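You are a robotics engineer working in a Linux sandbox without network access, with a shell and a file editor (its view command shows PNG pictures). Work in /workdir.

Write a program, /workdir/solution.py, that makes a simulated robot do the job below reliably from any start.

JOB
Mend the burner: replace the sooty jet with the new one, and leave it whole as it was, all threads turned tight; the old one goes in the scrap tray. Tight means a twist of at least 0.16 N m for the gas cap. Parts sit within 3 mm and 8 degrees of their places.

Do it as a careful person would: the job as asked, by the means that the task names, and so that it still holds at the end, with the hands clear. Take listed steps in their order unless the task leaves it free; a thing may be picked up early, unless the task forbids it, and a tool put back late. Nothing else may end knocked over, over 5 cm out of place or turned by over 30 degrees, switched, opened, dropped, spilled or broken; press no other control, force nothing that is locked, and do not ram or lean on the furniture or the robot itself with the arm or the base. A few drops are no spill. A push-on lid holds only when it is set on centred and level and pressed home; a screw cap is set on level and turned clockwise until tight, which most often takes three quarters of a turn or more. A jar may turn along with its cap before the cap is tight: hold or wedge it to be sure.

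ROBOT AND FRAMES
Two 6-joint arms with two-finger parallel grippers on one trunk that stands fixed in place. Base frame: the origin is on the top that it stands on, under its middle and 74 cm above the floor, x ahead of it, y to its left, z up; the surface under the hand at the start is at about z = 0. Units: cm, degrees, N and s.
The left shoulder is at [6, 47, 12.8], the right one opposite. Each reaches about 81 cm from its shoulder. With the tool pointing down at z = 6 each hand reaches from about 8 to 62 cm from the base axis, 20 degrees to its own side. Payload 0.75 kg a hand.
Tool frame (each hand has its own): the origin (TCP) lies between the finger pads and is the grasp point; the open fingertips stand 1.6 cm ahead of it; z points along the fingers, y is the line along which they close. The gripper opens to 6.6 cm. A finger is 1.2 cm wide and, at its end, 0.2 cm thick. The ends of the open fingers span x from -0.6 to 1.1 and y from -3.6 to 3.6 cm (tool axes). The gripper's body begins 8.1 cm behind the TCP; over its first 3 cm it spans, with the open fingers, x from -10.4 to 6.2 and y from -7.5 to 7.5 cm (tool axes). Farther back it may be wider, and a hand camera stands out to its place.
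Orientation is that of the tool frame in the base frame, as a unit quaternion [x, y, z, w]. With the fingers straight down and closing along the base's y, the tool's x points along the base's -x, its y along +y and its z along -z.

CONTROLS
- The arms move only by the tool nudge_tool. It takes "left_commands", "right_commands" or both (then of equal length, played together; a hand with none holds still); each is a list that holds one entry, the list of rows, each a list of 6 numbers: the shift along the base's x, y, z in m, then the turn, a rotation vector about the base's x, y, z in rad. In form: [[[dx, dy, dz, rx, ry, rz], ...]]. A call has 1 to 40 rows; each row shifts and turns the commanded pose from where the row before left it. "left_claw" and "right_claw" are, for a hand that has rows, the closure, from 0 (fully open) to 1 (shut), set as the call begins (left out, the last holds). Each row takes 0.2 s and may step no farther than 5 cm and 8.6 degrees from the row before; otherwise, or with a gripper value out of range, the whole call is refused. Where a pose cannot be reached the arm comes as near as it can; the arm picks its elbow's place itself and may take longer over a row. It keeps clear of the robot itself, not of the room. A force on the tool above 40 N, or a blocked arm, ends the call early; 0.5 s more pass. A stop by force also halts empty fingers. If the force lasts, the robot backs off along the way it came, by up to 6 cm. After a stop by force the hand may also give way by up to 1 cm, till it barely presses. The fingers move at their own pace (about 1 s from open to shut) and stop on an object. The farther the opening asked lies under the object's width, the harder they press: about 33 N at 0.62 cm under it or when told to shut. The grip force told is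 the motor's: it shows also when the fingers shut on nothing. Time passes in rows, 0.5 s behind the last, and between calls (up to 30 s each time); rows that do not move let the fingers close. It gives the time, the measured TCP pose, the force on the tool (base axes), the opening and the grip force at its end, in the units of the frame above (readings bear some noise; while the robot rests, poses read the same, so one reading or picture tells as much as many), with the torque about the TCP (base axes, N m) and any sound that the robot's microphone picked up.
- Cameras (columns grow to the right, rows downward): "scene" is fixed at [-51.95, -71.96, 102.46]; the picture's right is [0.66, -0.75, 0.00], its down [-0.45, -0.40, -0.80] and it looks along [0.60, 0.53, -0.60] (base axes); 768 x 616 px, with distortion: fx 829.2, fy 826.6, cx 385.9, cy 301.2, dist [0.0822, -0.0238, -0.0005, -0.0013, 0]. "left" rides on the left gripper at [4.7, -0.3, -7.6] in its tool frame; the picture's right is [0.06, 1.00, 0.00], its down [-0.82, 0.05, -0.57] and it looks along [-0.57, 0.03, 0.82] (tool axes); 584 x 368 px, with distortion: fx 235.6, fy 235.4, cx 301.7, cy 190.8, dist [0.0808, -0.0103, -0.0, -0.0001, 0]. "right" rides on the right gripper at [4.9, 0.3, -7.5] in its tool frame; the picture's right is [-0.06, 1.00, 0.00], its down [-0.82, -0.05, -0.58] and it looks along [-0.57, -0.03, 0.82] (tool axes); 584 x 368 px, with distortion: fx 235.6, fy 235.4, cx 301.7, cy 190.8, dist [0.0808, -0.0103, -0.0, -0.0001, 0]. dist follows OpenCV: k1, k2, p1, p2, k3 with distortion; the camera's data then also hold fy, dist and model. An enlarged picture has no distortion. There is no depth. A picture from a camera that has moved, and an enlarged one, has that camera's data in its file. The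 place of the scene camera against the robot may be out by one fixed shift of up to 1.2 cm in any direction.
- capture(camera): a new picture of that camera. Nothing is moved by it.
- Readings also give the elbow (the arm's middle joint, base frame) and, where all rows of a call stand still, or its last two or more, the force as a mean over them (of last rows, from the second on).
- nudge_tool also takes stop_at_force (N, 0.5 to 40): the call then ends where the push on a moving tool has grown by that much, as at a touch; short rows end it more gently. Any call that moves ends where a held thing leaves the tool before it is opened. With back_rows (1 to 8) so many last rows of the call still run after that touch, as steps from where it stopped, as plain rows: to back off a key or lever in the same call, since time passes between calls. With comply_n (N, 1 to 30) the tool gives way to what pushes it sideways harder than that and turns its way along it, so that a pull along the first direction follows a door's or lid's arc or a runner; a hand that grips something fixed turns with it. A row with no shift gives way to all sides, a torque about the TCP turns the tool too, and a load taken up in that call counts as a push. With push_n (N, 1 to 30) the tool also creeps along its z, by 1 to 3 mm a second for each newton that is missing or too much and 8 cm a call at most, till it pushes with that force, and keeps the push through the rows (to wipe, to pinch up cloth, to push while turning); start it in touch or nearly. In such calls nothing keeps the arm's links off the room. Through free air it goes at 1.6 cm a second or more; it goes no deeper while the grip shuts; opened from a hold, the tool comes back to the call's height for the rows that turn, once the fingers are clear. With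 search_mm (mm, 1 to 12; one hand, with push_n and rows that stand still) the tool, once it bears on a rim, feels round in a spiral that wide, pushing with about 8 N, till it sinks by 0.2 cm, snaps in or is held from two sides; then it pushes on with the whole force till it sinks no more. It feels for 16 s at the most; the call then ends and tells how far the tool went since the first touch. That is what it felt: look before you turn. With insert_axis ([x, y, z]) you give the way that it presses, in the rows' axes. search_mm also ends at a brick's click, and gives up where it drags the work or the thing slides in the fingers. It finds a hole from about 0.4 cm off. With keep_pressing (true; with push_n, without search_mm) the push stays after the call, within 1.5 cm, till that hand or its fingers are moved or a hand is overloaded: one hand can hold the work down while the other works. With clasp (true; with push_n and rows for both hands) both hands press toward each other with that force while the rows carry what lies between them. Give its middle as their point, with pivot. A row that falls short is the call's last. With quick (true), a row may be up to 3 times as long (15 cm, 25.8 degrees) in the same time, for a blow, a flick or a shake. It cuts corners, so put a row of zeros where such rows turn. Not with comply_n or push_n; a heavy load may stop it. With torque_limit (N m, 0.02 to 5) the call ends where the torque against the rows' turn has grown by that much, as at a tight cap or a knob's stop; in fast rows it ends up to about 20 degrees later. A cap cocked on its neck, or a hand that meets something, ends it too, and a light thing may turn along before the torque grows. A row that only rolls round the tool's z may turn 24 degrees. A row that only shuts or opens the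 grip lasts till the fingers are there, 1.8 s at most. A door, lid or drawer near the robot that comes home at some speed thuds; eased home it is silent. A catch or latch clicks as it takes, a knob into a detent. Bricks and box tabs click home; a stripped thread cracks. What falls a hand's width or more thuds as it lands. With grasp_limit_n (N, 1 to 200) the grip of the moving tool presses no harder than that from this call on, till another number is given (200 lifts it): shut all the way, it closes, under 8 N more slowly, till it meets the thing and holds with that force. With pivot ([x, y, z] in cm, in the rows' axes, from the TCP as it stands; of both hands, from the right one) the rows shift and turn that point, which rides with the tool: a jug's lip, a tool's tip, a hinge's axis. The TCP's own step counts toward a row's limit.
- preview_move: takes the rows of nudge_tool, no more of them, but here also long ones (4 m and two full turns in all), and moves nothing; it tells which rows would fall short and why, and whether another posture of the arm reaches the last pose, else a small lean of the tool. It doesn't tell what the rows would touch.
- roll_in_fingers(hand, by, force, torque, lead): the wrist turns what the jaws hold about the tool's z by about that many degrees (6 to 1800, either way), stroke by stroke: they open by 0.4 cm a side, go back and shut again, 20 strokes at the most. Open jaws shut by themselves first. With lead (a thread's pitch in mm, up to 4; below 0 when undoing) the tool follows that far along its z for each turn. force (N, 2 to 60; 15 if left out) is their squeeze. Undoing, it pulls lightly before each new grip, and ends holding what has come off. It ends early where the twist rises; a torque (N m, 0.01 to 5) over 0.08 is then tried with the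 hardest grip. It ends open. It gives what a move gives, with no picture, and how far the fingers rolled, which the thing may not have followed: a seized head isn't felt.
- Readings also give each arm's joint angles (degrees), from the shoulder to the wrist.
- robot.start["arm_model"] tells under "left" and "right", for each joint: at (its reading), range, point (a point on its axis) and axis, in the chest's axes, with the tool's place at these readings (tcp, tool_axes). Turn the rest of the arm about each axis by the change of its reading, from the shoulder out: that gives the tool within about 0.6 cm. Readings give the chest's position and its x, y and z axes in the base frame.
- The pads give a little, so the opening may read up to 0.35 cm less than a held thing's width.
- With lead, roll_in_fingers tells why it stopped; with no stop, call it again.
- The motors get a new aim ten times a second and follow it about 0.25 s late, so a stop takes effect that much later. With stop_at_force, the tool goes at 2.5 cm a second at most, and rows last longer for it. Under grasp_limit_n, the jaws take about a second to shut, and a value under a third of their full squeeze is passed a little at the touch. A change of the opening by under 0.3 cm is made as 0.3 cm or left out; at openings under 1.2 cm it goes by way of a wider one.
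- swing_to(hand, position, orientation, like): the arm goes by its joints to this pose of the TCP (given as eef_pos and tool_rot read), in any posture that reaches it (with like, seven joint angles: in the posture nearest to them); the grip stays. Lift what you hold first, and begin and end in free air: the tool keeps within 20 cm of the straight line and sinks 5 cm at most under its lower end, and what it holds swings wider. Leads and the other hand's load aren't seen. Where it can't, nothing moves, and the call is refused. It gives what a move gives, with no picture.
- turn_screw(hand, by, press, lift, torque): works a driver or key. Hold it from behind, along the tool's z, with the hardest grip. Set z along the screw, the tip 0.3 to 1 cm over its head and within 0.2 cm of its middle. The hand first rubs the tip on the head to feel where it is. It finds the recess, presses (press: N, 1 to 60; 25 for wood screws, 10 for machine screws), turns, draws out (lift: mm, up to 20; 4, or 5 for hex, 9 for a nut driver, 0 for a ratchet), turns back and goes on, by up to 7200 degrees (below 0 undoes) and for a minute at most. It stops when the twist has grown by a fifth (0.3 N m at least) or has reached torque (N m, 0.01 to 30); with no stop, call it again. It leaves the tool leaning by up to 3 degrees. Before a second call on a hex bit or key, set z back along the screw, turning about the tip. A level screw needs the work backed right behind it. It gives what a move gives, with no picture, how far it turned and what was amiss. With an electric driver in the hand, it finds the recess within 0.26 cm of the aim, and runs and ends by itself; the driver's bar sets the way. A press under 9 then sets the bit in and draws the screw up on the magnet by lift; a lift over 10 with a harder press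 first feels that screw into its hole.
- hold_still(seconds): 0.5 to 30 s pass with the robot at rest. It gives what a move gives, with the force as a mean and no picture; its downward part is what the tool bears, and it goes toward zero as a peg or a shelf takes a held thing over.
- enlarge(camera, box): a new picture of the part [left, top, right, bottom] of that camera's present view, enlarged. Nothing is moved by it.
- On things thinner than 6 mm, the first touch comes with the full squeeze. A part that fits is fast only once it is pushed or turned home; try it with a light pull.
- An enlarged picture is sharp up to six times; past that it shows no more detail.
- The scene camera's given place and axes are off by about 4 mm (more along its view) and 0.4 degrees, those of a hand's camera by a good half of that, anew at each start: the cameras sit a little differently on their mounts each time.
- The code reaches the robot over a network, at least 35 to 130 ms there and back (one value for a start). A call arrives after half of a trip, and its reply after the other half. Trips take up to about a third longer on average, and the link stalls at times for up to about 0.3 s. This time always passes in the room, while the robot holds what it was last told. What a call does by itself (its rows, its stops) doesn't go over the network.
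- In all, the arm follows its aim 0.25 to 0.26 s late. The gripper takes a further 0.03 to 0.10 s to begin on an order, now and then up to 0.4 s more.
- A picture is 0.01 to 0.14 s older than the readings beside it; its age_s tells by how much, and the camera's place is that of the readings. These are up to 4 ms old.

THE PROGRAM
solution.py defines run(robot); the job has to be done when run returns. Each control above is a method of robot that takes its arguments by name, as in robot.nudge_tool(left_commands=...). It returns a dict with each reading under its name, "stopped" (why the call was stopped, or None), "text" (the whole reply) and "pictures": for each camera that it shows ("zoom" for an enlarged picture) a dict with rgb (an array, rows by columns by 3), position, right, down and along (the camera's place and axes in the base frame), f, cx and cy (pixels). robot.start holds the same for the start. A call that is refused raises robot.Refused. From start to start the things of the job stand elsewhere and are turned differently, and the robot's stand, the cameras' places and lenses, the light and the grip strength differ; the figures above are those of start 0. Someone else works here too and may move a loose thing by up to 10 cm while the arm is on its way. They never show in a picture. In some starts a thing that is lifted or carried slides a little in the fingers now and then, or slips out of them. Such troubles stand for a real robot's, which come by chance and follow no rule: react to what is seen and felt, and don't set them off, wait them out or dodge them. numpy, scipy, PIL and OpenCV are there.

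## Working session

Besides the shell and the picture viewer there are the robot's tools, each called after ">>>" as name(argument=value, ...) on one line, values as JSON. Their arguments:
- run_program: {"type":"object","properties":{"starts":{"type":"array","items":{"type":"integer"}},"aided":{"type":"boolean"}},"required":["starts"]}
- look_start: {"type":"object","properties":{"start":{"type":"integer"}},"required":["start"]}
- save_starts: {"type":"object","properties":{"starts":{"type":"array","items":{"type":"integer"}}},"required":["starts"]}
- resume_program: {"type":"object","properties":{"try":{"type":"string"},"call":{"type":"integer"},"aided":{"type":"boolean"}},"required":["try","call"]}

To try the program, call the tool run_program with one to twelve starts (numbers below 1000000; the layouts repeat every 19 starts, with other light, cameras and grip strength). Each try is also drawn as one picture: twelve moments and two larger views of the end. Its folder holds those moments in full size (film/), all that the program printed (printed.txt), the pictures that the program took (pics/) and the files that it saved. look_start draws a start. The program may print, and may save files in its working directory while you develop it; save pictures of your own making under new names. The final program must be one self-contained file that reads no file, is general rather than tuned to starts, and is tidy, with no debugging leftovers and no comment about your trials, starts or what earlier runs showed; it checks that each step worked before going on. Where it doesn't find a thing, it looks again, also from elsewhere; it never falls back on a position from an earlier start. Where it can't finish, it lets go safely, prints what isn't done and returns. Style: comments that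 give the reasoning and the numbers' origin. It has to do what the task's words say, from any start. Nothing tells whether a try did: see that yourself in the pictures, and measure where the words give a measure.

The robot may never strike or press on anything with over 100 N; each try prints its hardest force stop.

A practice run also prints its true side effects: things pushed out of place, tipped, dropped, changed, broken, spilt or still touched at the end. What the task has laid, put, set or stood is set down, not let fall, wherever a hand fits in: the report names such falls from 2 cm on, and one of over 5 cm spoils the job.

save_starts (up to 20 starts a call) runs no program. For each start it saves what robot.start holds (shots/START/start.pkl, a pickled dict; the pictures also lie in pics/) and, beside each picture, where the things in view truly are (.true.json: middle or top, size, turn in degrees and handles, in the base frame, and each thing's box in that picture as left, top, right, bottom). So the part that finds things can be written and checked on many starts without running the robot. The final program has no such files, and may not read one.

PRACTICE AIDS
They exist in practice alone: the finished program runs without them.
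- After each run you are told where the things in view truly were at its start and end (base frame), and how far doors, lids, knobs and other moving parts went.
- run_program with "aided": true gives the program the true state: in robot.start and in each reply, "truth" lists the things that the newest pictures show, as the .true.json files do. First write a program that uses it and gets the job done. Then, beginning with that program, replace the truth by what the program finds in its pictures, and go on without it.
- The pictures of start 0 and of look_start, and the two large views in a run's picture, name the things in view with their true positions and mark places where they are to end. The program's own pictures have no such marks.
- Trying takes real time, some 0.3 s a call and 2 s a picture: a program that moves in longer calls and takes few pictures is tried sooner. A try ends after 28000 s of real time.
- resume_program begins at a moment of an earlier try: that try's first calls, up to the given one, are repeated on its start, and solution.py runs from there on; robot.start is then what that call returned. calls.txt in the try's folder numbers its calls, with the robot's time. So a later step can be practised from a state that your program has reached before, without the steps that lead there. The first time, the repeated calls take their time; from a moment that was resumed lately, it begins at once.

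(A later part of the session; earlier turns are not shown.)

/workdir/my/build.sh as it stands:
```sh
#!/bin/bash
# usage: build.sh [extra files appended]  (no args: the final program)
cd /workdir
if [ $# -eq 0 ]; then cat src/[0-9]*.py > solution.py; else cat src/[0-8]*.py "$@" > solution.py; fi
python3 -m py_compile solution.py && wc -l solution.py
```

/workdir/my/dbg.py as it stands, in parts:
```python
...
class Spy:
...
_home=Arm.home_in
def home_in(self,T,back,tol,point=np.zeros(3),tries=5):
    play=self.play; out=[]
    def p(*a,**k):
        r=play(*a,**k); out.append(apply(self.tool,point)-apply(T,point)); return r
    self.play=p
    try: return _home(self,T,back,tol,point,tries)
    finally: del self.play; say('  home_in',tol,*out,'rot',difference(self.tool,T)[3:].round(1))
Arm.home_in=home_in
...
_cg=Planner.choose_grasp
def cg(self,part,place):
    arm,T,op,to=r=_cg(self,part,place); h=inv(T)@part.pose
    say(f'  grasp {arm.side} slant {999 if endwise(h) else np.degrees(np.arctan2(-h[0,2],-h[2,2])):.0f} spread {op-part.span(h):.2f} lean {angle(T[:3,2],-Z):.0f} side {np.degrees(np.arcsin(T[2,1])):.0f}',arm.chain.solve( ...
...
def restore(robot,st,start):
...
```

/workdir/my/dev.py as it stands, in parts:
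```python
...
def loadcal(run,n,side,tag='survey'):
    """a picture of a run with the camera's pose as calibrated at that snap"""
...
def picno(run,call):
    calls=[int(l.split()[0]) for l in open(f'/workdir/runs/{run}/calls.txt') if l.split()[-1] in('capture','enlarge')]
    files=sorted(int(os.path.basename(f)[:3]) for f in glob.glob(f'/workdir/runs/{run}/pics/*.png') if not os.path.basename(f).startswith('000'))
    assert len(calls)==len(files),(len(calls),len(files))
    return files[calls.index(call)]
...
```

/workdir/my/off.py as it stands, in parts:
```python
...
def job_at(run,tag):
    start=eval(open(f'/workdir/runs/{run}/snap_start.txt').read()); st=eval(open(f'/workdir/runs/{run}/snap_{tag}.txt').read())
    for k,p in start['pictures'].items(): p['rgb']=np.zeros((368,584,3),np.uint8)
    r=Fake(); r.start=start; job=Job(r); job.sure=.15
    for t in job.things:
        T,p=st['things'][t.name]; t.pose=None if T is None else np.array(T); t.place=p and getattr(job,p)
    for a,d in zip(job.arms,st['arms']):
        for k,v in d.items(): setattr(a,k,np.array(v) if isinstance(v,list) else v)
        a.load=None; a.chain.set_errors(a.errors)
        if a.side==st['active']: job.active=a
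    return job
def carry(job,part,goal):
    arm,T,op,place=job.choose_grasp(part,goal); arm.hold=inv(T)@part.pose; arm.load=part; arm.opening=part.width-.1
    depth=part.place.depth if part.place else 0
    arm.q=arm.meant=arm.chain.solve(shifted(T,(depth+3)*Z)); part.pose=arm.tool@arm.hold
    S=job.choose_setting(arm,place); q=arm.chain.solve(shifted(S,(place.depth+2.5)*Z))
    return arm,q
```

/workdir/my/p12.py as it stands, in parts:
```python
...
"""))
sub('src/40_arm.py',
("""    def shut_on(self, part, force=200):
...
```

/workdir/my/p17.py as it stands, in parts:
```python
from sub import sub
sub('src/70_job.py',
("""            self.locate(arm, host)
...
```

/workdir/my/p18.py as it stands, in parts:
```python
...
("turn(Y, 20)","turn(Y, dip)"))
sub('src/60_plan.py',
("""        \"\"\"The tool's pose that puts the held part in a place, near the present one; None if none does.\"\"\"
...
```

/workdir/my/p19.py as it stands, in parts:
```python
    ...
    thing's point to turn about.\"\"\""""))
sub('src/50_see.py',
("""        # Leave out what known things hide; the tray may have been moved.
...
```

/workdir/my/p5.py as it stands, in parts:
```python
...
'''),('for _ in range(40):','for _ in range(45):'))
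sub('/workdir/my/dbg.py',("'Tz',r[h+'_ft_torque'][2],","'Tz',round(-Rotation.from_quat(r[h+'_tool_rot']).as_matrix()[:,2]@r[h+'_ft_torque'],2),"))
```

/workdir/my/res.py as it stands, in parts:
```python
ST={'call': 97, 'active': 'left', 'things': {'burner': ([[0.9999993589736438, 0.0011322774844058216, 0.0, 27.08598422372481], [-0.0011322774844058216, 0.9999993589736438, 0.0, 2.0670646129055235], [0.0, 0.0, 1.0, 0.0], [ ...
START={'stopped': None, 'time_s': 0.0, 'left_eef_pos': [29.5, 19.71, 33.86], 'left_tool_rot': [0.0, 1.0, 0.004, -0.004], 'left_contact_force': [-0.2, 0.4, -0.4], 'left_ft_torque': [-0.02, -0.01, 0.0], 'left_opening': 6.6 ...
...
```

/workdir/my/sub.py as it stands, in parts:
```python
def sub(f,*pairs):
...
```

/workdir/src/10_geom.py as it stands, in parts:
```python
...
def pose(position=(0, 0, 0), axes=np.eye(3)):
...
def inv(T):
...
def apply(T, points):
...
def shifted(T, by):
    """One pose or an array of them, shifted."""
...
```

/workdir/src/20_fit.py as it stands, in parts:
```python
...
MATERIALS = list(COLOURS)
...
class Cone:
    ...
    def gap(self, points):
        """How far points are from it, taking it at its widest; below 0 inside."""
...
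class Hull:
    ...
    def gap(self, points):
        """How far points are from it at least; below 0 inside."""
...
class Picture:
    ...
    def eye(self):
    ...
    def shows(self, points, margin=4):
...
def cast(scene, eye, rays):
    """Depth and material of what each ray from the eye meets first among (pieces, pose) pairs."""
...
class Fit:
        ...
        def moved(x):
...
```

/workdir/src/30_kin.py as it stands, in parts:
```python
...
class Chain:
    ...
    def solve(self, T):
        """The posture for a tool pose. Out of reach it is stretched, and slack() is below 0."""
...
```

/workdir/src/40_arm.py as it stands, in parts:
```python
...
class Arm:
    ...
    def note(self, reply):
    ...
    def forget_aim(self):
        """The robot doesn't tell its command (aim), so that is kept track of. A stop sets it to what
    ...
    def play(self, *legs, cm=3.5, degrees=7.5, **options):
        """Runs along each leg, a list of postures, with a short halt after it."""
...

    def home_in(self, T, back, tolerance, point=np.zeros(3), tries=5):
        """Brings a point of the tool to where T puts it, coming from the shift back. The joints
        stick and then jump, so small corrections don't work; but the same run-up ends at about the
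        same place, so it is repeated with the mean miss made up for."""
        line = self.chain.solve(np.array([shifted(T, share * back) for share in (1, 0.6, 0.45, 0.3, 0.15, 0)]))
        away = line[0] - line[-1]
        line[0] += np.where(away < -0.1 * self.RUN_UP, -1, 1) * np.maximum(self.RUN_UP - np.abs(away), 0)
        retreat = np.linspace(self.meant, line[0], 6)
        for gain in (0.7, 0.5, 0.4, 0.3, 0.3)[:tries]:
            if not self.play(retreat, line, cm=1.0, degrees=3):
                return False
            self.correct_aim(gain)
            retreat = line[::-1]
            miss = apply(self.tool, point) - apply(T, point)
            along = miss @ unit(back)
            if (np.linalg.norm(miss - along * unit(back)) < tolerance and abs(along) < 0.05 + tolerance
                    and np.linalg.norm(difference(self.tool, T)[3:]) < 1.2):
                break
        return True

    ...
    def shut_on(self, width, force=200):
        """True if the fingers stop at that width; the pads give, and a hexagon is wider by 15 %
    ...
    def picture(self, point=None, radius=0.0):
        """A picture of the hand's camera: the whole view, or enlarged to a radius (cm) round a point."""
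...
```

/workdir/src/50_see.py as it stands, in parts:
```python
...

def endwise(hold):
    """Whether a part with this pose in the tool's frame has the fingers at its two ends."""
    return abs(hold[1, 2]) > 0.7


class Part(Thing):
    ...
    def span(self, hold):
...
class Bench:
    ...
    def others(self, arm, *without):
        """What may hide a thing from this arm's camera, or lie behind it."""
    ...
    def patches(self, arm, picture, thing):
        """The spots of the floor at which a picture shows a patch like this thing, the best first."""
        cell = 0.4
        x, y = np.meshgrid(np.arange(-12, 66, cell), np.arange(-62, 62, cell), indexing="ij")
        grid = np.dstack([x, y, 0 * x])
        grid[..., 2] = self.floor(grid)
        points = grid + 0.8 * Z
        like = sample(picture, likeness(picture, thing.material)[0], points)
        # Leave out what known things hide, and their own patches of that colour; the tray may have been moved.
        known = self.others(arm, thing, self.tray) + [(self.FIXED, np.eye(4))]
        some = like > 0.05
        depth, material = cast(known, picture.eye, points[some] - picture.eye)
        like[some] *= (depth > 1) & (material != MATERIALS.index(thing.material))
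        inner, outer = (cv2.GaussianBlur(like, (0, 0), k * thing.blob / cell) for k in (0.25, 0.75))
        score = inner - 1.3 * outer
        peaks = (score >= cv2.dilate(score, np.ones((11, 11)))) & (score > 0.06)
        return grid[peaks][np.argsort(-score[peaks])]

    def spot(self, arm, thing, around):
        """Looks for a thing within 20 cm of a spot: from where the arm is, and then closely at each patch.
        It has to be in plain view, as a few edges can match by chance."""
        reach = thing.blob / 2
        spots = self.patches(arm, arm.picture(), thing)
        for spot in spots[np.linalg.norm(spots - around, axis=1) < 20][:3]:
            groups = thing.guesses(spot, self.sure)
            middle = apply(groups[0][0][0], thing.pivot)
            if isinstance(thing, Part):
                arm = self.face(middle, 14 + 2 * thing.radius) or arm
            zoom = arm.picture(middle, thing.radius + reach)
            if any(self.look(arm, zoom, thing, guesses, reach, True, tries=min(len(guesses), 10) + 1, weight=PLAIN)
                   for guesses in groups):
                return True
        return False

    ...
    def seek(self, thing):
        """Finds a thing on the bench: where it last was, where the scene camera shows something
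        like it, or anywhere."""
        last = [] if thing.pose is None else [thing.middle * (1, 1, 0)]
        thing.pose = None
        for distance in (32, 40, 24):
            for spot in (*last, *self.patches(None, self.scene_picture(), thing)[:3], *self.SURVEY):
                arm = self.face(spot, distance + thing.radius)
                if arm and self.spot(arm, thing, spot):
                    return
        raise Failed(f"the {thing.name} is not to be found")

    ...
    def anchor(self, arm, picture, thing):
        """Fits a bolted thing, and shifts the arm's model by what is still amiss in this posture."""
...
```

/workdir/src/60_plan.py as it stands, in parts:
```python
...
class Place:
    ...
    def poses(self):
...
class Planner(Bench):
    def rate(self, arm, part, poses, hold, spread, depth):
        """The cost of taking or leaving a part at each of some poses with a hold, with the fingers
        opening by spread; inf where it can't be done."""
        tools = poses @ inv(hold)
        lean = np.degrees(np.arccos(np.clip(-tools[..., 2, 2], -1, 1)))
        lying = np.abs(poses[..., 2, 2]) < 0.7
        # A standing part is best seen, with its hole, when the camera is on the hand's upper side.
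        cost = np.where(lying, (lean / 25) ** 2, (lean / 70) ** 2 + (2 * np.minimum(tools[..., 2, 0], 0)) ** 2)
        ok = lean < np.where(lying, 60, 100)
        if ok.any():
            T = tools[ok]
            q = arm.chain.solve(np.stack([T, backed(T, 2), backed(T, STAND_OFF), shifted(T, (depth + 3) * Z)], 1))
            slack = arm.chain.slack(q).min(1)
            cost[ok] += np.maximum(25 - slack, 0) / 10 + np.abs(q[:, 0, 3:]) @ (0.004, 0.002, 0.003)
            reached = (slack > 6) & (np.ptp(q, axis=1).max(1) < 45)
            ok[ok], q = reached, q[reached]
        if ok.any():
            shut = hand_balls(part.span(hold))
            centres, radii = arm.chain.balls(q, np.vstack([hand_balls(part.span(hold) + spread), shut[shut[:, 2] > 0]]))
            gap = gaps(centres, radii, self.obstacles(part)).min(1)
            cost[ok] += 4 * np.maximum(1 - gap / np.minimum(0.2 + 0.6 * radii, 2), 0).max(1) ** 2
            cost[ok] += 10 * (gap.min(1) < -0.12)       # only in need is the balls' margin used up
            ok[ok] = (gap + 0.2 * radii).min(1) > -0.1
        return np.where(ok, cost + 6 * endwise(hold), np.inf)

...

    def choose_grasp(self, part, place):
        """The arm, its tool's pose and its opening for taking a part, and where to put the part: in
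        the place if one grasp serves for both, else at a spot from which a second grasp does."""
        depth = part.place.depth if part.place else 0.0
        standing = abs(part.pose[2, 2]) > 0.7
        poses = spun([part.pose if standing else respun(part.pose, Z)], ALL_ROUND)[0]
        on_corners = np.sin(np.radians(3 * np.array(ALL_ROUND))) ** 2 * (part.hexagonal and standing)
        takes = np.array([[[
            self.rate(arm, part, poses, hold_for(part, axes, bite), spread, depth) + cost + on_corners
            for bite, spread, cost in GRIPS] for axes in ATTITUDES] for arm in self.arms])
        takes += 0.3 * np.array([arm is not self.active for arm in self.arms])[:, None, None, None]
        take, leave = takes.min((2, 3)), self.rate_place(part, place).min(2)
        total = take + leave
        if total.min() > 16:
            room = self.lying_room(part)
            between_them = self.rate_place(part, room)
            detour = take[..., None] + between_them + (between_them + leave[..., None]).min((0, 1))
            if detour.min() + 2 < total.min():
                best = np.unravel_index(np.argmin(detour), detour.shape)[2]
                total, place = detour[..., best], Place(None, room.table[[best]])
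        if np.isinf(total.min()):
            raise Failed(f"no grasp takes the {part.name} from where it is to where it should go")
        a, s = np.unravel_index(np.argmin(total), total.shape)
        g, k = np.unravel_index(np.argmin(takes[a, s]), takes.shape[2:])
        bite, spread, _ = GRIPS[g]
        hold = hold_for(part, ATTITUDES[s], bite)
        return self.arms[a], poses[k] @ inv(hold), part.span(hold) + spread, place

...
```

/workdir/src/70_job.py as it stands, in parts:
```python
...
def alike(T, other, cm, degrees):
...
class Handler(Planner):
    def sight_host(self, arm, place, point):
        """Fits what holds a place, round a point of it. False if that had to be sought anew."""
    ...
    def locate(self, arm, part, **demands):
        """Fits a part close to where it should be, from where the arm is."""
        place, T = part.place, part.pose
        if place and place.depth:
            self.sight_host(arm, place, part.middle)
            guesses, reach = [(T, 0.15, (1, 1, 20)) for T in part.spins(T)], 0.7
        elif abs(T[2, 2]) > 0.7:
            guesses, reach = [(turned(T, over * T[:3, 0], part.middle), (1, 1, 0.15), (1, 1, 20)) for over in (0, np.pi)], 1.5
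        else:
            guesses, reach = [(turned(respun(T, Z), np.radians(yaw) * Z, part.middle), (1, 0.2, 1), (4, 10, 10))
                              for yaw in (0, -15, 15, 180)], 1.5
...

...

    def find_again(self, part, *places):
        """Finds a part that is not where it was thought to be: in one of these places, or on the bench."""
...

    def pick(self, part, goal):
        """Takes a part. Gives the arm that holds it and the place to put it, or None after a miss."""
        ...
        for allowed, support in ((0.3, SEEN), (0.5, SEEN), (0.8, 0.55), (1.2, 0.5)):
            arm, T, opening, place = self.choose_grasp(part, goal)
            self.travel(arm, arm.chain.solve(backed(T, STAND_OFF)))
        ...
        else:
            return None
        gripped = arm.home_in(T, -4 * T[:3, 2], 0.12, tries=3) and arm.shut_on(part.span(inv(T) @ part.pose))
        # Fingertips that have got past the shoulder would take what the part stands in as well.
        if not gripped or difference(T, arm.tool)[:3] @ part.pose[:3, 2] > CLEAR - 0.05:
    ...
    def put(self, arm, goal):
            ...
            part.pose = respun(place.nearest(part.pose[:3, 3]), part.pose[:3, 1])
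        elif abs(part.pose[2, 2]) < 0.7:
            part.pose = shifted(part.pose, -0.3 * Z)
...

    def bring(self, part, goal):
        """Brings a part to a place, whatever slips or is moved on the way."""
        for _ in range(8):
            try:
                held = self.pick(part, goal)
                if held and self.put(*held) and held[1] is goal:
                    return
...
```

View /workdir/my/t.png

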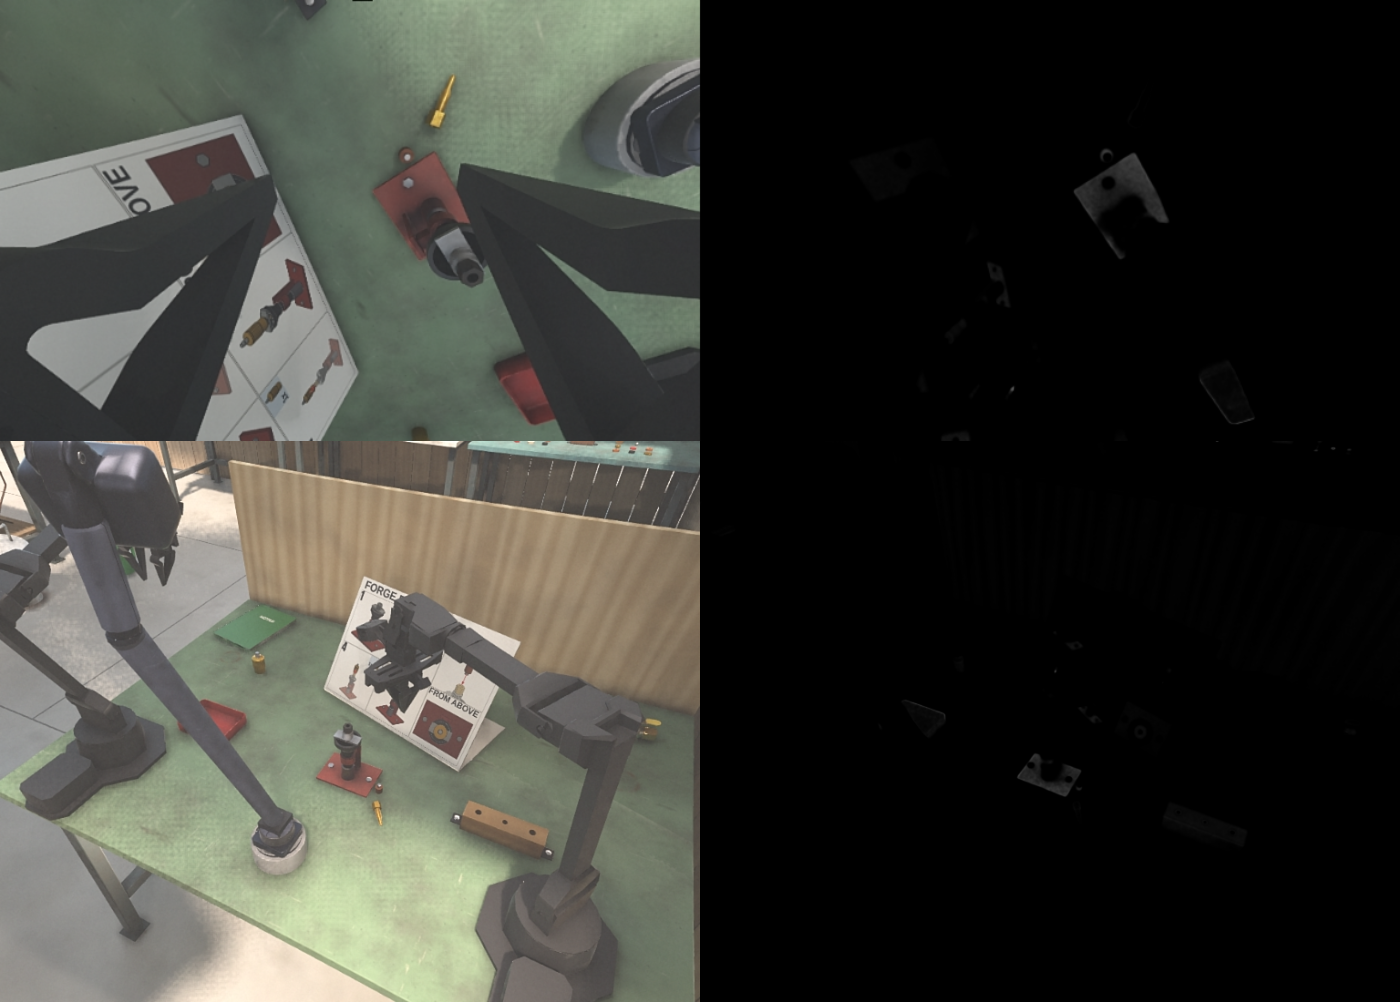

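```bash
cd /workdir && export OMP_NUM_THREADS=1; cat > my/p21.py <<'E'
from sub import sub
sub('src/50_see.py',
("""        # Leave out what known things hide, and their own patches of that colour; the tray may have been moved.
        known = self.others(arm, thing, self.tray) + [(self.FIXED, np.eye(4))]
        some = like > 0.05
        depth, material = cast(known, picture.eye, points[some] - picture.eye)
        like[some] *= (depth > 1) & (material != MATERIALS.index(thing.material))
""","""        # Leave out what known things hide, and the likeness that they have themselves (the red foot
        # looks like copper in a warm light). The tray is not taken as known: it may have been moved.
        known = self.others(arm, thing, self.tray) + [(self.FIXED, np.eye(4))]
        some = (like > 0.05) | (grid[..., 2] > 0)
        depth, material = cast(known, picture.eye, points[some] - picture.eye)
        values = like[some] * (depth > 1)
        for behind in set(material[np.isfinite(depth) & (depth > 1)]):
            there = (material == behind) & (depth > 1)
            values[there] -= np.percentile(values[there], 80)
        like[some] = np.maximum(values, 0)
"""),
("""    def spot(self, arm, thing, around):
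        \"\"\"Looks for a thing within 20 cm of a spot: from where the arm is, and then closely at each patch.
        It has to be in plain view, as a few edges can match by chance.\"\"\"
        reach = thing.blob / 2
        spots = self.patches(arm, arm.picture(), thing)
        for spot in spots[np.linalg.norm(spots - around, axis=1) < 20][:3]:
            groups""","""    def spot(self, arm, thing, around, tried):
        \"\"\"Looks for a thing within 20 cm of a spot: from where the arm is, and then closely at each patch
        that is not in the list of those tried. It has to be in plain view, as a few edges can match by chance.\"\"\"
        reach = thing.blob / 2
        spots = [spot for spot in self.patches(arm, arm.picture(), thing) if np.linalg.norm(spot - around) < 20]
        for spot in [spot for spot in spots if sum(np.linalg.norm(spot - old) < 1.5 for old in tried) < 2][:3]:
            tried.append(spot)
            groups"""),
("""that is not in the list of those tried.""","""that has not been tried twice."""),
("""        for distance in (32, 40, 24):
            for spot in (*last,""","""        for distance in (32, 40, 24):
            tried = []
            for spot in (*last,"""),
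("self.spot(arm, thing, spot)","self.spot(arm, thing, spot, tried)"))
sub('src/40_arm.py',
("point=np.zeros(3), tries=5):","point=np.zeros(3), tries=5, **options):"),
("self.play(retreat, line, cm=1.0, degrees=3):","self.play(retreat, line, cm=1.0, degrees=3, **options):"))
sub('src/70_job.py',
("""        gripped = arm.home_in(T, -4 * T[:3, 2], 0.12, tries=3) and arm.shut_on(part.span(inv(T) @ part.pose))
""","""        # At a lying part the fingertips may touch the floor; the limit lies above the joints' friction.
        arm.home_in(T, -4 * T[:3, 2], 0.12, tries=3, **({"stop_at_force": 22} if lies(part.pose) else {}))
        gripped = alike(arm.tool, T, 0.7, 4) and arm.shut_on(part.span(inv(T) @ part.pose))
"""),
("""        elif abs(T[2, 2]) > 0.7:""","""        elif not lies(T):"""),
("""        elif abs(part.pose[2, 2]) < 0.7:""","""        elif lies(part.pose):"""))
sub('src/60_plan.py',
("""        lying = np.abs(poses[..., 2, 2]) < 0.7
""","""        lying = lies(poses)
"""),
("""standing = abs(part.pose[2, 2]) > 0.7""","""standing = not lies(part.pose)"""))
sub('src/50_see.py',
("""def endwise(hold):""","""def lies(T):
    \"\"\"Whether a part with this pose (or with each of some) lies rather than stands.\"\"\"
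    return np.abs(T[..., 2, 2]) < 0.7


def endwise(hold):"""))
sub('my/dbg.py',("tries=5):\n    play","tries=5,**o):\n    play"),("tol,point,tries)\n","tol,point,tries,**o)\n"))
E
PYTHONPATH=my python3 my/p21.py; cat > my/t48.py <<'E'
from off import *
# rank of the true spot among the patches of the first hand picture after each forced drop
for run in sorted(os.listdir('/workdir/runs')):
    if run[:3] not in('025','034') : continue
    L=open(f'/workdir/runs/{run}/log.txt').read().split('\n')
    calls=[l.split()[-1] for l in open(f'/workdir/runs/{run}/calls.txt')]
    job=job_at(run,'survey'); out=[]
    truth={}; tag='survey'
    for i,l in enumerate(L):
        if 'SNAP' in l: tag=l.split()[-1]
        if 'truth' in l: truth[l.split('truth ')[1].split(' [')[0]]=np.array(eval('['+l.split('[')[1].split(']')[0]+']'))
        if '> seek' in l and 'find_again' in L[i-1]:
            name=l.split('seek ')[1].strip(); n=int(l.split('#')[1].split()[0]); job=job_at(run,tag)
            k=next(k for k in range(n+2,n+9) if calls[k-1]=='capture'); f=glob.glob(f'/workdir/runs/{run}/pics/{picno(run,k):03d}*.png')[0]
            side='left' if 'left' in f else 'right'; p,tool,_=loadcal(run,k,side,tag)
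            for m in L[i:i+12]:
                if 'truth '+name in m: truth[name]=np.array(eval('['+m.split('[')[1].split(']')[0]+']'))
            part=next(t for t in job.things if t.name==name); arm=job.arms[side=='right']; arm.q=arm.chain.solve(tool); arm.opening=6.6; part.pose=None
            s=job.patches(arm,p,part); d=np.linalg.norm((s-truth[name])[:,:2],axis=1)
            out.append(f"{name.split()[-1]}:{np.argmin(d) if len(d) and d.min()<2 else '-' if p.shows(truth[name]) else 'out'}/{len(d)}")
    print(run,*out)
E
cd my; python3 t48.py
```

```text
025_start20 cap:out/0 filter:0/1 jet:0/7 jet:0/1 filter:0/1 cap:0/1
025_start22 cap:-/0
025_start25 cap:0/1 filter:0/1 jet:-/5 jet:0/1 filter:0/1
025_start27 cap:0/1 filter:0/1 jet:0/6 jet:0/1 filter:0/1 cap:0/1
025_start28 cap:0/1 filter:0/1 jet:0/1 cap:0/1
025_start29 cap:0/1 filter:0/1 jet:0/7 jet:0/1
025_start30 cap:0/1 filter:0/1 jet:1/7 jet:0/1
025_start31 cap:0/1 cap:0/1 filter:0/1 jet:0/6 jet:0/1 cap:0/1
034_start61 cap:0/1 filter:0/1 jet:0/3 jet:0/1 filter:-/0 cap:0/1
034_start62 cap:0/1 filter:0/1 jet:out/3 jet:0/1 filter:0/1 cap:0/1
034_start63 cap:0/1 filter:-/0
034_start64 cap:out/0
034_start65 cap:0/1 filter:0/1 filter:0/1 filter:0/1 filter:0/1 filter:0/1 filter:0/1 filter:0/1 filter:0/1 filter:0/1 filter:0/1 filter:0/1 filter:0/2 filter:0/1 filter:0/1 filter:0/1 filter:0/1 filter:0/1
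034_start66 cap:-/1 filter:0/1 jet:0/6 jet:0/1 filter:0/1 cap:0/1
034_start67 cap:0/1 filter:-/0 jet:0/5 jet:0/2 filter:0/1 cap:-/0
034_start68 cap:-/0
034_start69 cap:0/1 cap:0/1 filter:0/1 filter:0/1 jet:out/4 jet:0/1 filter:0/1 cap:0/1 cap:0/1
034_start70 cap:0/1 filter:-/0
```

```bash
cd /workdir && export OMP_NUM_THREADS=1; cp src/50_see.py /tmp/50.py; sed -i 's/(score > 0.06)/(score > 0.008)/; s/        return grid\[peaks\]\[np.argsort(-score\[peaks\])\]/        self.sc=np.sort(score[peaks])[::-1]\n&/' src/50_see.py; sed -i 's|            out.append(.*|            if name=="gas filter" and len(out)<3: out.append(f"{np.argmin(d) if len(d) and d.min()<2 else None} {job.sc[:4].round(3)}")|' my/t48.py; cd my; python3 t48.py; cp /tmp/50.py ../src/50_see.py
```

```text
025_start20 0 [0.243 0.05  0.039 0.035] 0 [0.197 0.023 0.017 0.015]
025_start22
025_start25 0 [0.238 0.019 0.018 0.016] 0 [0.117 0.016 0.015 0.014]
025_start27 0 [0.216 0.02  0.018 0.016] 0 [0.263 0.026 0.018 0.018]
025_start28 0 [0.16  0.015 0.015 0.014]
025_start29 0 [0.105 0.049 0.021 0.018]
025_start30 0 [0.271 0.03  0.027 0.019]
025_start31 0 [0.113 0.039 0.03  0.026]
034_start61 0 [0.218 0.015 0.015 0.015] 0 [0.057 0.019 0.017 0.016]
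034_start62 0 [0.26  0.023 0.015 0.015] 0 [0.263 0.02  0.014 0.014]
034_start63 1 [0.027 0.013 0.011 0.011]
034_start64
034_start65 0 [0.208 0.03  0.023 0.021] 0 [0.209 0.03  0.021 0.02 ] 0 [0.207 0.026 0.021 0.014]
034_start66 0 [0.189 0.06  0.039 0.028] 0 [0.174 0.016 0.015 0.014]
034_start67 0 [0.051 0.016 0.016 0.014] 0 [0.173 0.056 0.043 0.018]
034_start68
034_start69 0 [0.062 0.04  0.015 0.012] 0 [0.288 0.028 0.027 0.017] 0 [0.232 0.031 0.027 0.017]
034_start70 0 [0.044 0.04  0.02  0.019]
```

```bash
cd /workdir && cat my/mkresume.py my/res.py my/e9.py; grep -n -E "DROP gas filter|find_again gas f" runs/034_start6[35]/log.txt | head -4
```

```text
"""usage: mkresume.py runs/NNN_startS TAG  -> my/res.py with ST and START; prints the call number"""
import sys,pickle,numpy as np,json,glob
run,tag=sys.argv[1:3]
s=int(run.rstrip('/').split('start')[-1])
st=open(f'{run}/snap_{tag}.txt').read()
try: start=eval(open(f'{run}/snap_start.txt').read())
except FileNotFoundError:
    d=pickle.load(open(f'shots/{s}/start.pkl','rb'))
    L=lambda v:{k:L(x) for k,x in v.items() if k not in('rgb','truth','text')} if isinstance(v,dict) else np.asarray(v).tolist()
    start=L(d)
open('my/res.py','w').write(f"ST={st}\nSTART={start!r}\nfor _p in START['pictures'].values(): _p['rgb']=np.zeros((368,584,3),np.uint8)\n")
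print('call',eval(st)['call'])
ST={'call': 97, 'active': 'left', 'things': {'burner': ([[0.9999993589736438, 0.0011322774844058216, 0.0, 27.08598422372481], [-0.0011322774844058216, 0.9999993589736438, 0.0, 2.0670646129055235], [0.0, 0.0, 1.0, 0.0], [0.0, 0.0, 0.0, 1.0]], None), 'rack': ([[0.9999983093582403, -0.0007624766291251241, 0.0016732931755155435, 27.292866329271476], [0.0007615698927832137, 0.9999995628754337, 0.0005424575918854881, -31.0076848965588], [-0.001673706055314095, -0.0005411823450797581, 0.9999984529136576, -0.03154294929397898], [0.0, 0.0, 0.0, 1.0]], None), 'scrap tray': ([[0.9999987484658671, 0.0007819577334479807, -0.0013753577000634699, 27.12369937561747], [-0.0007815302747611526, 0.9999996461487617, 0.00031130817961819407, 38.129558992604444], [0.0013756006432299832, -0.00031023290632415583, 0.9999990057387135, 0.27517526993738967], [0.0, 0.0, 0.0, 1.0]], None), 'leaflet': ([[0.9999339945143558, 0.011489413151419724, 0.0, 64.90641759285046], [-0.011489413151419724, 0.9999339945143558, 0.0, 4.479213823962626], [0.0, 0.0, 0.9999999999999999, 0.0], [0.0, 0.0, 0.0, 1.0]], None), 'gas cap': ([[-0.12301397913215527, 0.9923759036558165, -0.007591230557560411, 9.896427401240645], [-0.9923683036984648, -0.12294011381824792, 0.009533007342337379, 17.9066497855432], [0.008527060027142737, 0.008705989757667235, 0.9999257447378962, 0.16536534088040883], [0.0, 0.0, 0.0, 1.0]], None), 'gas filter': (None, None), 'sooty jet': (None, None), 'new jet': ([[0.8356654544188462, -0.072968878979723, 0.5443700864222659, 37.200412686136296], [0.5490304887122947, 0.13827417144203577, -0.8242850089479713, 6.5497714106256035], [-0.015125169595143964, 0.98770228116192, 0.15561308759952408, 0.15941115012519463], [0.0, 0.0, 0.0, 1.0]], None)}, 'arms': [{'errors': [0.19074458296774685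, 0.2834659588559699, 0.004400409713665124, -0.6189815805933699, -0.8617732920552266, -2.6232005705176897, -0.11110862404562333, 0.13353130382958328, -0.26410357878764956, -0.13448159173531157, -0.26374037978012116, 7.623792390367905e-05, -0.0009387137204961583, 0.031501137956617076, -0.22999380273869582, -0.03308394745359132, -0.07832880162709588, -0.0041965507055261655], 'mount': [[0.0638638781983358, -0.8163888087479532, -0.5739605544047162, 4.670636420190027], [0.9979586186653887, 0.05223161079220008, 0.03674852739256757, -0.2967565433670316], [-2.2202213517350107e-05, -0.5751357855195179, 0.8180579611017245, -7.479704406824403], [0.0, 0.0, 0.0, 1.0]], 'told_mount': [[0.058669835651353204, -0.816329399322678, -0.5745991317310871, 4.751058206137412], [0.9982747759102151, 0.046646257495584306, 0.035659479007204294, -0.25894179386259], [-0.002306982022643403, -0.5756999552398206, 0.8176577764387835, -7.614551534350902], [0.0, 0.0, 0.0, 1.0]], 'q': [-78.34082503109452, 7.504240157631202, 112.42916544535389, -3.9732138662649574, 75.76583785423686, -13.627423702855907], 'aim': [-78.53622587428292, 5.552022446027314, 111.78038972506414, -3.5849435688441647, 75.96228162592092, -14.406072882040238], 'meant': [-78.67622587428292, 7.22580127743133, 112.45151164150666, -3.730374197294592, 75.69251772921325, -14.268467065958475], 'doubt': [9.5367431640625e-07, 9.5367431640625e-07, 9.5367431640625e-07, 3.814697265625e-06, 9.5367431640625e-07, 9.5367431640625e-07], 'way': [1.0, -1.0, -1.0, 1.0, 1.0, -0.8094459769515465], 'hold': [[-0.7751464145496074, -0.5764501678649508, 0.2585599349848303, -0.5230487754941304], [-0.5934674461445966, 0.8047197668258521, 0.014916006381018818, -0.029066112294053426], [-0.21666662497371283, -0.14188481542511439, -0.9658800509246912, 3.2055018103259507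], [0.0, 0.0, 0.0, 1.0]], 'opening': 5.03, 'load': None}, {'errors': [-0.3402157170548487, 0.05580342118786735, -0.058963098754277146, 2.02391975268132, -0.5506655404454134, 0.6437524997910067, 0.11065829978458616, -0.13355785574509277, -0.23149654077407844, 0.28915559118968626, 0.12627672294925157, -0.00013616542550962024, 0.0015861658614267809, -0.02897083607108516, -0.27426516877165025, 0.025682843247049322, -0.26166005333584946, 0.001029801011260561], 'mount': [[-0.06172209124392885, -0.8163130931099235, -0.5743024616609127, 4.468289169519373], [0.9980919123642227, -0.04949595385417529, -0.036914563862972684, 0.11243175018770657], [0.0017081936670791168, -0.5754850863136017, 0.8178104899700304, -7.334159315269645], [0.0, 0.0, 0.0, 1.0]], 'told_mount': [[-0.060893307832603806, -0.8169464697264155, -0.5734897302155898, 4.714629415188188], [0.998144065782559, -0.050216074142193146, -0.03444952598815064, 0.19363702908159297], [-0.0006549841725243549, -0.5745231165926157, 0.818488093680318, -7.55222974878351], [0.0, 0.0, 0.0, 1.0]], 'q': [1.2251509323765557, -20.149443126391958, 92.48510061521173, -2.0409416628169663, 108.2584764600527, 0.022751067492556603], 'aim': [1.0553155861162802, -21.448928711827197, 92.77414762103545, -2.407219963359703, 108.34656593159939, -0.0820483870783824], 'meant': [1.1825290091475908, -20.189905203004237, 92.82959036111313, -2.298067007805209, 108.05319566007563, 0.11589470381978662], 'doubt': [0.00048828125, 0.000244140625, 0.000244140625, 0.000244140625, 0.000244140625, 0.000244140625], 'way': [-1.0, -1.0, 1.0, -1.0, 1.0, -1.0], 'hold': None, 'opening': 6.6, 'load': None}]}
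START={'stopped': None, 'time_s': 0.0, 'left_eef_pos': [29.5, 19.71, 33.86], 'left_tool_rot': [0.0, 1.0, 0.004, -0.004], 'left_contact_force': [-0.2, 0.4, -0.4], 'left_ft_torque': [-0.02, -0.01, 0.0], 'left_opening': 6.6, 'left_finger_force': 0.0, 'left_joint angles': [49.3, 5.2, 0.0, 61.9, 0.0, 113.7, 49.2], 'left_elbow': [11.61, 40.51, 42.11], 'right_eef_pos': [30.07, -47.03, 32.63], 'right_tool_rot': [-0.002, 1.0, -0.001, -0.003], 'right_contact_force': [-0.2, -0.5, 0.0], 'right_ft_torque': [0.0, -0.04, 0.01], 'right_opening': 6.6, 'right_finger_force': 0.1, 'right_joint angles': [0.1, -19.2, 0.0, 90.7, -0.1, 108.9, -0.2], 'right_elbow': [1.81, -47.0, 43.09], 'chest position': [-0.0, 0.0, 12.81], 'chest axes': [[1.0, 0.0, 0.0], [0.0, 1.0, 0.0], [0.0, 0.0, 1.0]], 'pictures': {'scene': {'position': [-3.39, -46.09, 99.28], 'right': [0.8818, -0.4717, 0.0], 'down': [-0.3516, -0.6573, -0.6666], 'along': [0.3144, 0.5878, -0.7454], 'f': 829.2, 'cx': 385.9, 'cy': 301.2, 'fy': 826.6, 'dist': [0.0822, -0.0238, -0.0005, -0.0013, 0.0], 'model': 'radial', 'age_s': 0.096}, 'right': {'position': [25.4, -46.84, 40.21], 'right': [0.0569, 0.9984, -0.0017], 'down': [0.8206, -0.0458, 0.5697], 'along': [0.5687, -0.0338, -0.8218], 'f': 235.6, 'cx': 301.7, 'cy': 190.8, 'fy': 235.4, 'dist': [0.0808, -0.0103, -0.0, -0.0001, 0.0], 'model': 'radial', 'age_s': 0.047}, 'left': {'position': [24.81, 19.39, 41.51], 'right': [-0.0586, 0.9982, 0.0108], 'down': [0.8209, 0.0421, 0.5695], 'along': [0.5681, 0.0422, -0.822], 'f': 235.6, 'cx': 301.7, 'cy': 190.8, 'fy': 235.4, 'dist': [0.0808, -0.0103, -0.0, -0.0001, 0.0], 'model': 'radial', 'age_s': 0.043}}, 'arm_model': {'left': {'at': [49.31, 5.16, 0.0, 61.86, -0.01, 113.68, 49.22], 'range': [[-175.0, 175.0], [-104.0, 70.0], [0.0, 0.0], [2.0, 178.0], [-175.0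, 175.0], [-105.0, 126.0], [-175.0, 175.0]], 'point': [[6.0, 47.0, -4.8], [6.0, 47.0, 0.0], [6.0, 47.0, 0.0], [11.63, 40.46, 29.35], [23.63, 26.5, 37.15], [29.64, 19.52, 41.06], [29.55, 19.61, 30.58]], 'axis': [[0.0, 0.0, -1.0], [0.7582, 0.652, 0.0], [0.0, 0.0, 0.0], [0.7582, 0.652, 0.0], [-0.6003, 0.698, -0.3904], [0.7582, 0.652, 0.0001], [0.0079, -0.0094, 0.9999]], 'slides': [False, False, False, False, False, False, False], 'tcp': [29.49, 19.7, 21.08], 'tool_axes': [[-1.0, 0.0007, 0.0071], [0.0008, 1.0, 0.0093], [-0.0071, 0.0094, -0.9999]]}, 'right': {'at': [0.05, -19.2, 0.0, 90.72, -0.12, 108.92, -0.24], 'range': [[-175.0, 175.0], [-104.0, 70.0], [0.0, 0.0], [2.0, 178.0], [-175.0, 175.0], [-105.0, 126.0], [-175.0, 175.0]], 'point': [[6.0, -47.0, -4.8], [6.0, -47.0, 0.0], [6.0, -47.0, 0.0], [1.76, -47.0, 30.29], [20.72, -46.99, 36.63], [30.21, -46.98, 39.8], [30.13, -47.0, 29.33]], 'axis': [[0.0, 0.0, 1.0], [-0.001, 1.0, 0.0], [0.0, 0.0, 0.0], [-0.001, 1.0, 0.0], [0.9484, 0.0009, 0.3171], [-0.0003, 1.0, -0.002], [-0.0075, -0.002, -1.0]], 'slides': [False, False, False, False, False, False, False], 'tcp': [30.07, -47.02, 19.83], 'tool_axes': [[-1.0, -0.0036, 0.0067], [-0.0036, 1.0, -0.002], [-0.0067, -0.002, -1.0]]}}}
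for _p in START['pictures'].values(): _p['rgb']=np.zeros((368,584,3),np.uint8)

_cs=Planner.choose_setting
def cs(self,arm,place):
    r=_cs(self,arm,place)
    if r is None:
        pickle.dump(dict(hold=arm.hold,foot=arm.chain.foot,q=arm.q,things={t.name:t.pose for t in self.things}),open('cs.pkl','wb')); print(arm.hold); raise SystemExit
    return r
Planner.choose_setting=cs
def run(robot):
    job=restore(Spy(robot),ST,START)
    try: job.take_filter_out()
    except SystemExit: pass
runs/034_start63/log.txt:224: 247.9 #123 DROP gas filter [29.85 -2.21 20.12]
runs/034_start63/log.txt:230: 252.4 #127 > find_again gas filter
runs/034_start65/log.txt:258: 293.6 #139 DROP gas filter [29.6  -1.55 19.85]
runs/034_start65/log.txt:265: 299.0 #143 > find_again gas filter
```

```bash
cd /workdir && export OMP_NUM_THREADS=1; cat > my/p22.py <<'E'
from sub import sub
sub('src/50_see.py',("(score > 0.06)","(score > 0.03)"))
sub('src/70_job.py',
("""        place, T = part.place, part.pose
        if place and place.depth:
            self.sight_host(arm, place, part.middle)
            guesses""","""        place, T = part.place, part.pose
        for fixed in (self.burner, self.rack):      # beside these, the room for the fingers has to be known well
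            if not (place and place.depth) and fixed.pieces[0].gap(apply(inv(fixed.pose), part.middle)) < 2.5:
                self.anchor(arm, arm.picture(part.middle, 7.0), fixed)
        if place and place.depth:
            self.sight_host(arm, place, part.middle)
            guesses"""),
("""    def pick(self, part, goal):""","""    def pick(self, part, goal, misses):"""),
("self.choose_grasp(part, goal)","self.choose_grasp(part, goal, misses)"),
("""        for _ in range(8):
            try:
                held = self.pick(part, goal)
""","""        misses = 0
        for _ in range(8):
            try:
                held = self.pick(part, goal, misses)
                misses = 0 if held else misses + 1
"""))
sub('src/60_plan.py',
("def choose_grasp(self, part, place):","def choose_grasp(self, part, place, misses):"),
("""        take, leave = takes""","""        takes += misses * np.random.default_rng(misses).random(takes.shape[:2] + (1, 1))    # then try another way
        take, leave = takes"""))
sub('my/dbg.py',("def cg(self,part,place):","def cg(self,part,place,*a):"),("_cg(self,part,place);","_cg(self,part,place,*a);"))
sub('my/off.py',("choose_grasp(part,goal)","choose_grasp(part,goal,0)"))
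E
PYTHONPATH=my python3 my/p22.py; sed -i 's/takes += misses \* np.random/takes += 3 * misses * np.random/' src/60_plan.py; cat > my/e10.py <<'E'

def run(robot):
    now=robot.start
    job=restore(Spy(robot),ST,START)
    for a in job.arms: a.note(now); a.forget_aim()
    job.active=job.arms[1]
    for part, place in ((job.old_jet, job.neck), (job.filter, job.old_head)): part.place, part.pose = place, place.poses[0, 0]
    job.filter.pose=shifted(job.filter.pose,(2,-3,4))
    try:
        job.find_again(job.filter); job.bring(job.filter,job.shelf); print('ok')
    except Exception: print(traceback.format_exc()[-300:])
E
python3 my/mkresume.py runs/034_start65 take_cap_off; my/build.sh my/dbg.py my/res.py my/e10.py
```

```text
call 127
1806 solution.py
```

>>> resume_program(try="034_start65", call=143, aided=true)

```text
start 65: the program ran to its end; ended at 388 s after 38 calls; force stops 0; side effects: none; picture: runs/035_start65/film.png
truly, at the start (base frame, cm): new jet middle [13.1, -28.0, 0.6], turned -112.0 degrees; gas cap middle [27.0, 2.0, 15.8], turned -90.0 degrees; scrap tray top [27.0, 38.0, 0.4], turned -90.0 degrees; scrap tray middle [27.0, 38.0, 1.4], turned -90.0 degrees
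truly, at the end (base frame, cm): new jet middle [13.1, -28.0, 0.6], turned -112.0 degrees; gas filter middle [27.1, -26.2, 4.8], turned 119.0 degrees; gas cap middle [9.2, 18.0, 3.1], turned -166.0 degrees; sooty jet middle [27.0, 2.0, 12.8], turned -90.0 degrees; scrap tray top [27.0, 38.0, 0.4], turned -90.0 degrees; scrap tray middle [27.0, 38.0, 1.4], turned -90.0 degrees
ok
```

```bash
cd /workdir && grep -E "fit|grasp|home_in|STOP|>" runs/035_start65/log.txt | cut -c1-190 | head -30; python3 my/mkresume.py runs/034_start63 take_cap_off; my/build.sh my/dbg.py my/res.py my/e10.py
```

```text
   0.0 #127 > find_again gas filter
   0.0 #127 > seek gas filter
 307.6 #133   fit1 FILTER sup 0.78 at [27.8  -1.09  1.41] moved [0.2  0.51 0.12] rot [  -2.4    1.8 -148.6] z [-0.85 -0.52  0.02] 1.1s
 307.6 #133 > pick gas filter
 307.6 #133   grasp right slant -45 spread 1.40 lean 44 side 0 [ 76.  24. 110. -68.  33. 100.] 
 319.4 #136   fit2 BURNER sup 0.83 at [27.3   1.97 13.92] moved [-0.2   0.07  0.04] rot [ 0.  -0.  -0.1] z [-0. -0.  1.] 0.1s
 319.4 #137   fit3 FILTER sup 0.49 at [27.7  -1.27  1.44] moved [-0.09 -0.18  0.03] rot [-1.2 -5.8 -0.1] z [-0.85 -0.52 -0.05] 0.4s
 319.4 #137 > find_again gas filter
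 319.4 #137 > seek gas filter
 331.0 #143   fit4 FILTER sup 0.68 at [28.01 -1.1   1.2 ] moved [ 0.41  0.5  -0.09] rot [  -1.4    4.5 -148.6] z [-0.85 -0.52  0.  ] 1.1s
 331.0 #143   grasp right slant 45 spread 0.80 lean 45 side -0 [ 77.  24. 112. -73.  33. -75.] 
 350.6 #147   fit5 BURNER sup 0.85 at [27.36  1.98 13.9 ] moved [-0.14  0.08  0.02] rot [-0.   0.1  0. ] z [0. 0. 1.] 0.2s
 350.6 #148   fit6 FILTER sup 0.79 at [27.95 -1.13  1.32] moved [-0.07 -0.01  0.11] rot [-0.3  0.6 -0. ] z [-0.85 -0.52  0.01] 0.4s
 355.1 #149     nudge r 10 {'stop_at_force': 22} F [-0. -4. -0.] Tz 0.07 op 2.39 STOP stopped in row 10 (right hand): the force on the tool changed by as much as was asked; the commanded pos
 355.1 #149   home_in 0.12 [-0.19 -0.26  0.07] rot [-0.3  0.1 -0.1]
 360.2 #152 > put right
 373.1 #155   fit7 RACK sup 1.00 at [ 27.35 -31.04   4.24] moved [-0.23  0.11 -0.05] rot [ 0.1  0.  -0.1] z [-0. -0.  1.] 0.1s
 373.1 #156   fit8 FILTER sup 1.00 at [ 27.72 -26.16   7.86] moved [ 0.07 -0.06 -0.21] rot [-3.8 -0.4  1.1] z [-0.    0.07  1.  ] 0.2s
 379.1 #158   fit9 RACK sup 0.99 at [ 27.51 -31.2    4.26] moved [-0.07 -0.05 -0.02] rot [0. 0. 0.] z [-0. -0.  1.] 0.1s
 379.1 #159   fit10 FILTER sup 0.98 at [ 27.14 -26.34   8.01] moved [ 0.    0.   -0.03] rot [-0.4 -0.3 -2.8] z [-0.01  0.    1.  ] 0.1s
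 379.1 #159 > insert right
 381.6 #160   home_in 0.08 [ 0.04 -0.01  0.08] rot [ 0.  -0.2 -0. ]
 387.4 #164   fit11 RACK sup 0.99 at [ 27.57 -31.18   4.27] moved [-0.01 -0.03 -0.01] rot [ 0.1 -0.  -0.1] z [-0. -0.  1.] 0.1s
 387.4 #165   fit12 FILTER sup 0.81 at [ 27.69 -26.19   4.66] moved [ 0.11 -0.06 -0.04] rot [-0.2  0.1  9.3] z [0. 0. 1.] 0.1s
call 112
1806 solution.py
```

>>> resume_program(try="034_start63", call=127, aided=true)

```text
start 63: the program ran to its end; ended at 264 s after 6 calls; force stops 0; side effects: none; picture: runs/036_start63/film.png
truly, at the start (base frame, cm): new jet middle [10.7, -13.2, 0.6], turned -139.0 degrees; gas cap middle [27.0, 2.0, 15.8], turned -90.0 degrees; scrap tray top [27.0, 38.0, 0.4], turned -90.0 degrees; scrap tray middle [27.0, 38.0, 1.4], turned -90.0 degrees; leaflet middle [58.7, -0.1, 13.3], turned -70.0 degrees
truly, at the end (base frame, cm): new jet middle [10.7, -13.2, 0.6], turned -139.0 degrees; gas filter middle [29.1, 0.1, 1.4], turned 2.0 degrees; gas cap middle [9.1, 18.3, 3.1], turned 155.0 degrees; sooty jet middle [27.0, 2.0, 12.8], turned -90.0 degrees; scrap tray top [27.0, 38.0, 0.4], turned -90.0 degrees; leaflet middle [58.7, -0.1, 13.3], turned -70.0 degrees; scrap tray middle [27.0, 38.0, 1.4], turned -90.0 degrees
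place,*a); h=inv(T)@part.pose
                  ~~~^^^^^^^^^^^^^^^^^^^^
  File "solution.py", line 1339, in choose_grasp
    raise Failed(f"no grasp takes the {part.name} from where it is to where it should go")
<run_path>.Failed: no grasp takes the gas filter from where it is to where it should go
```

```bash
cd /workdir && grep -E "fit" runs/036_start63/log.txt | cut -c1-190; cat my/t40.py; python3 my/tile.py 2 700 runs/036_start63/fit*.jpg
```

```text
 264.3 #118   fit1 FILTER sup 0.79 at [29.89 -0.42  1.25] moved [ 0.29 -0.02 -0.04] rot [ 2.3  2.2 91.8] z [-0.03  1.    0.  ] 1.2s
from off import *
CASES=[('024_start22','take_filter_out','old_jet','scrap',(15.56,3.89,.58),(-.54,-.83,.14)),
('024_start25','install_newjet','filter','new_head',(30.9,-5.31,.715),(1,.1,0)),
('024_start27','install_newjet','filter','new_head',(31.79,-27.87,.715),(-.31,-.95,0)),
('024_start28','take_filter_out','old_jet','scrap',(15.19,-7.36,2.52),(0.01,0,-1)),
('025_start25','install_newjet','filter','new_head',(30.43,-27.23,.7),(.35,-.94,0)),
('025_start29','install_newjet','filter','new_head',(-1.9,-5.4,.75),(.79,.62,0)),
('025_start30','bring_sootyjet','new_jet','neck',(24.28,.7,.99),(-.95,.29,-.15))]
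def setup(run,tag,name,goal,mid,z):
    job=job_at(run,tag); part=getattr(job,name); part.place=None
    R=swing(Z,unit(z)); part.pose=pose(np.array(mid)-R@part.pivot,R); return job,part,getattr(job,goal)
def describe(job,part,goal):
    try:
        arm,T,op,place=job.choose_grasp(part,goal); h=inv(T)@part.pose
        return f'{arm.side} slant {999 if endwise(h) else np.degrees(np.arctan2(-h[0,2],-h[2,2])):.0f} spread {op-part.span(h):.2f} lean {angle(T[:3,2],-Z):.0f} side {np.degrees(np.arcsin(T[2,1])):.0f} '+('' if place is goal else 'STAGE')
    except Failed as e: return 'NO GRASP'
def why(job,part):
    standing = abs(part.pose[2, 2]) > 0.7
    poses = spun([part.pose if standing else respun(part.pose, Z)], ALL_ROUND)[0]
    for arm in job.arms:
        out=[]
        for slant,axes in zip((*SLANTS,998,999),ATTITUDES):
            c=min(job.rate(arm, part, poses, hold_for(part, axes, bite), spread, 0).min() for bite, spread, cost in GRIPS)
            if c<99: out.append(f'{slant}:{c:.1f}')
        print('   ',arm.side,*out)
if __name__=='__main__':
  for c in CASES:
    job,part,goal=setup(*c); t=time.time(); d=describe(job,part,goal); print(c[0],c[2],d,f'{time.time()-t:.1f}s')
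    if d=='NO GRASP': why(job,part)
```

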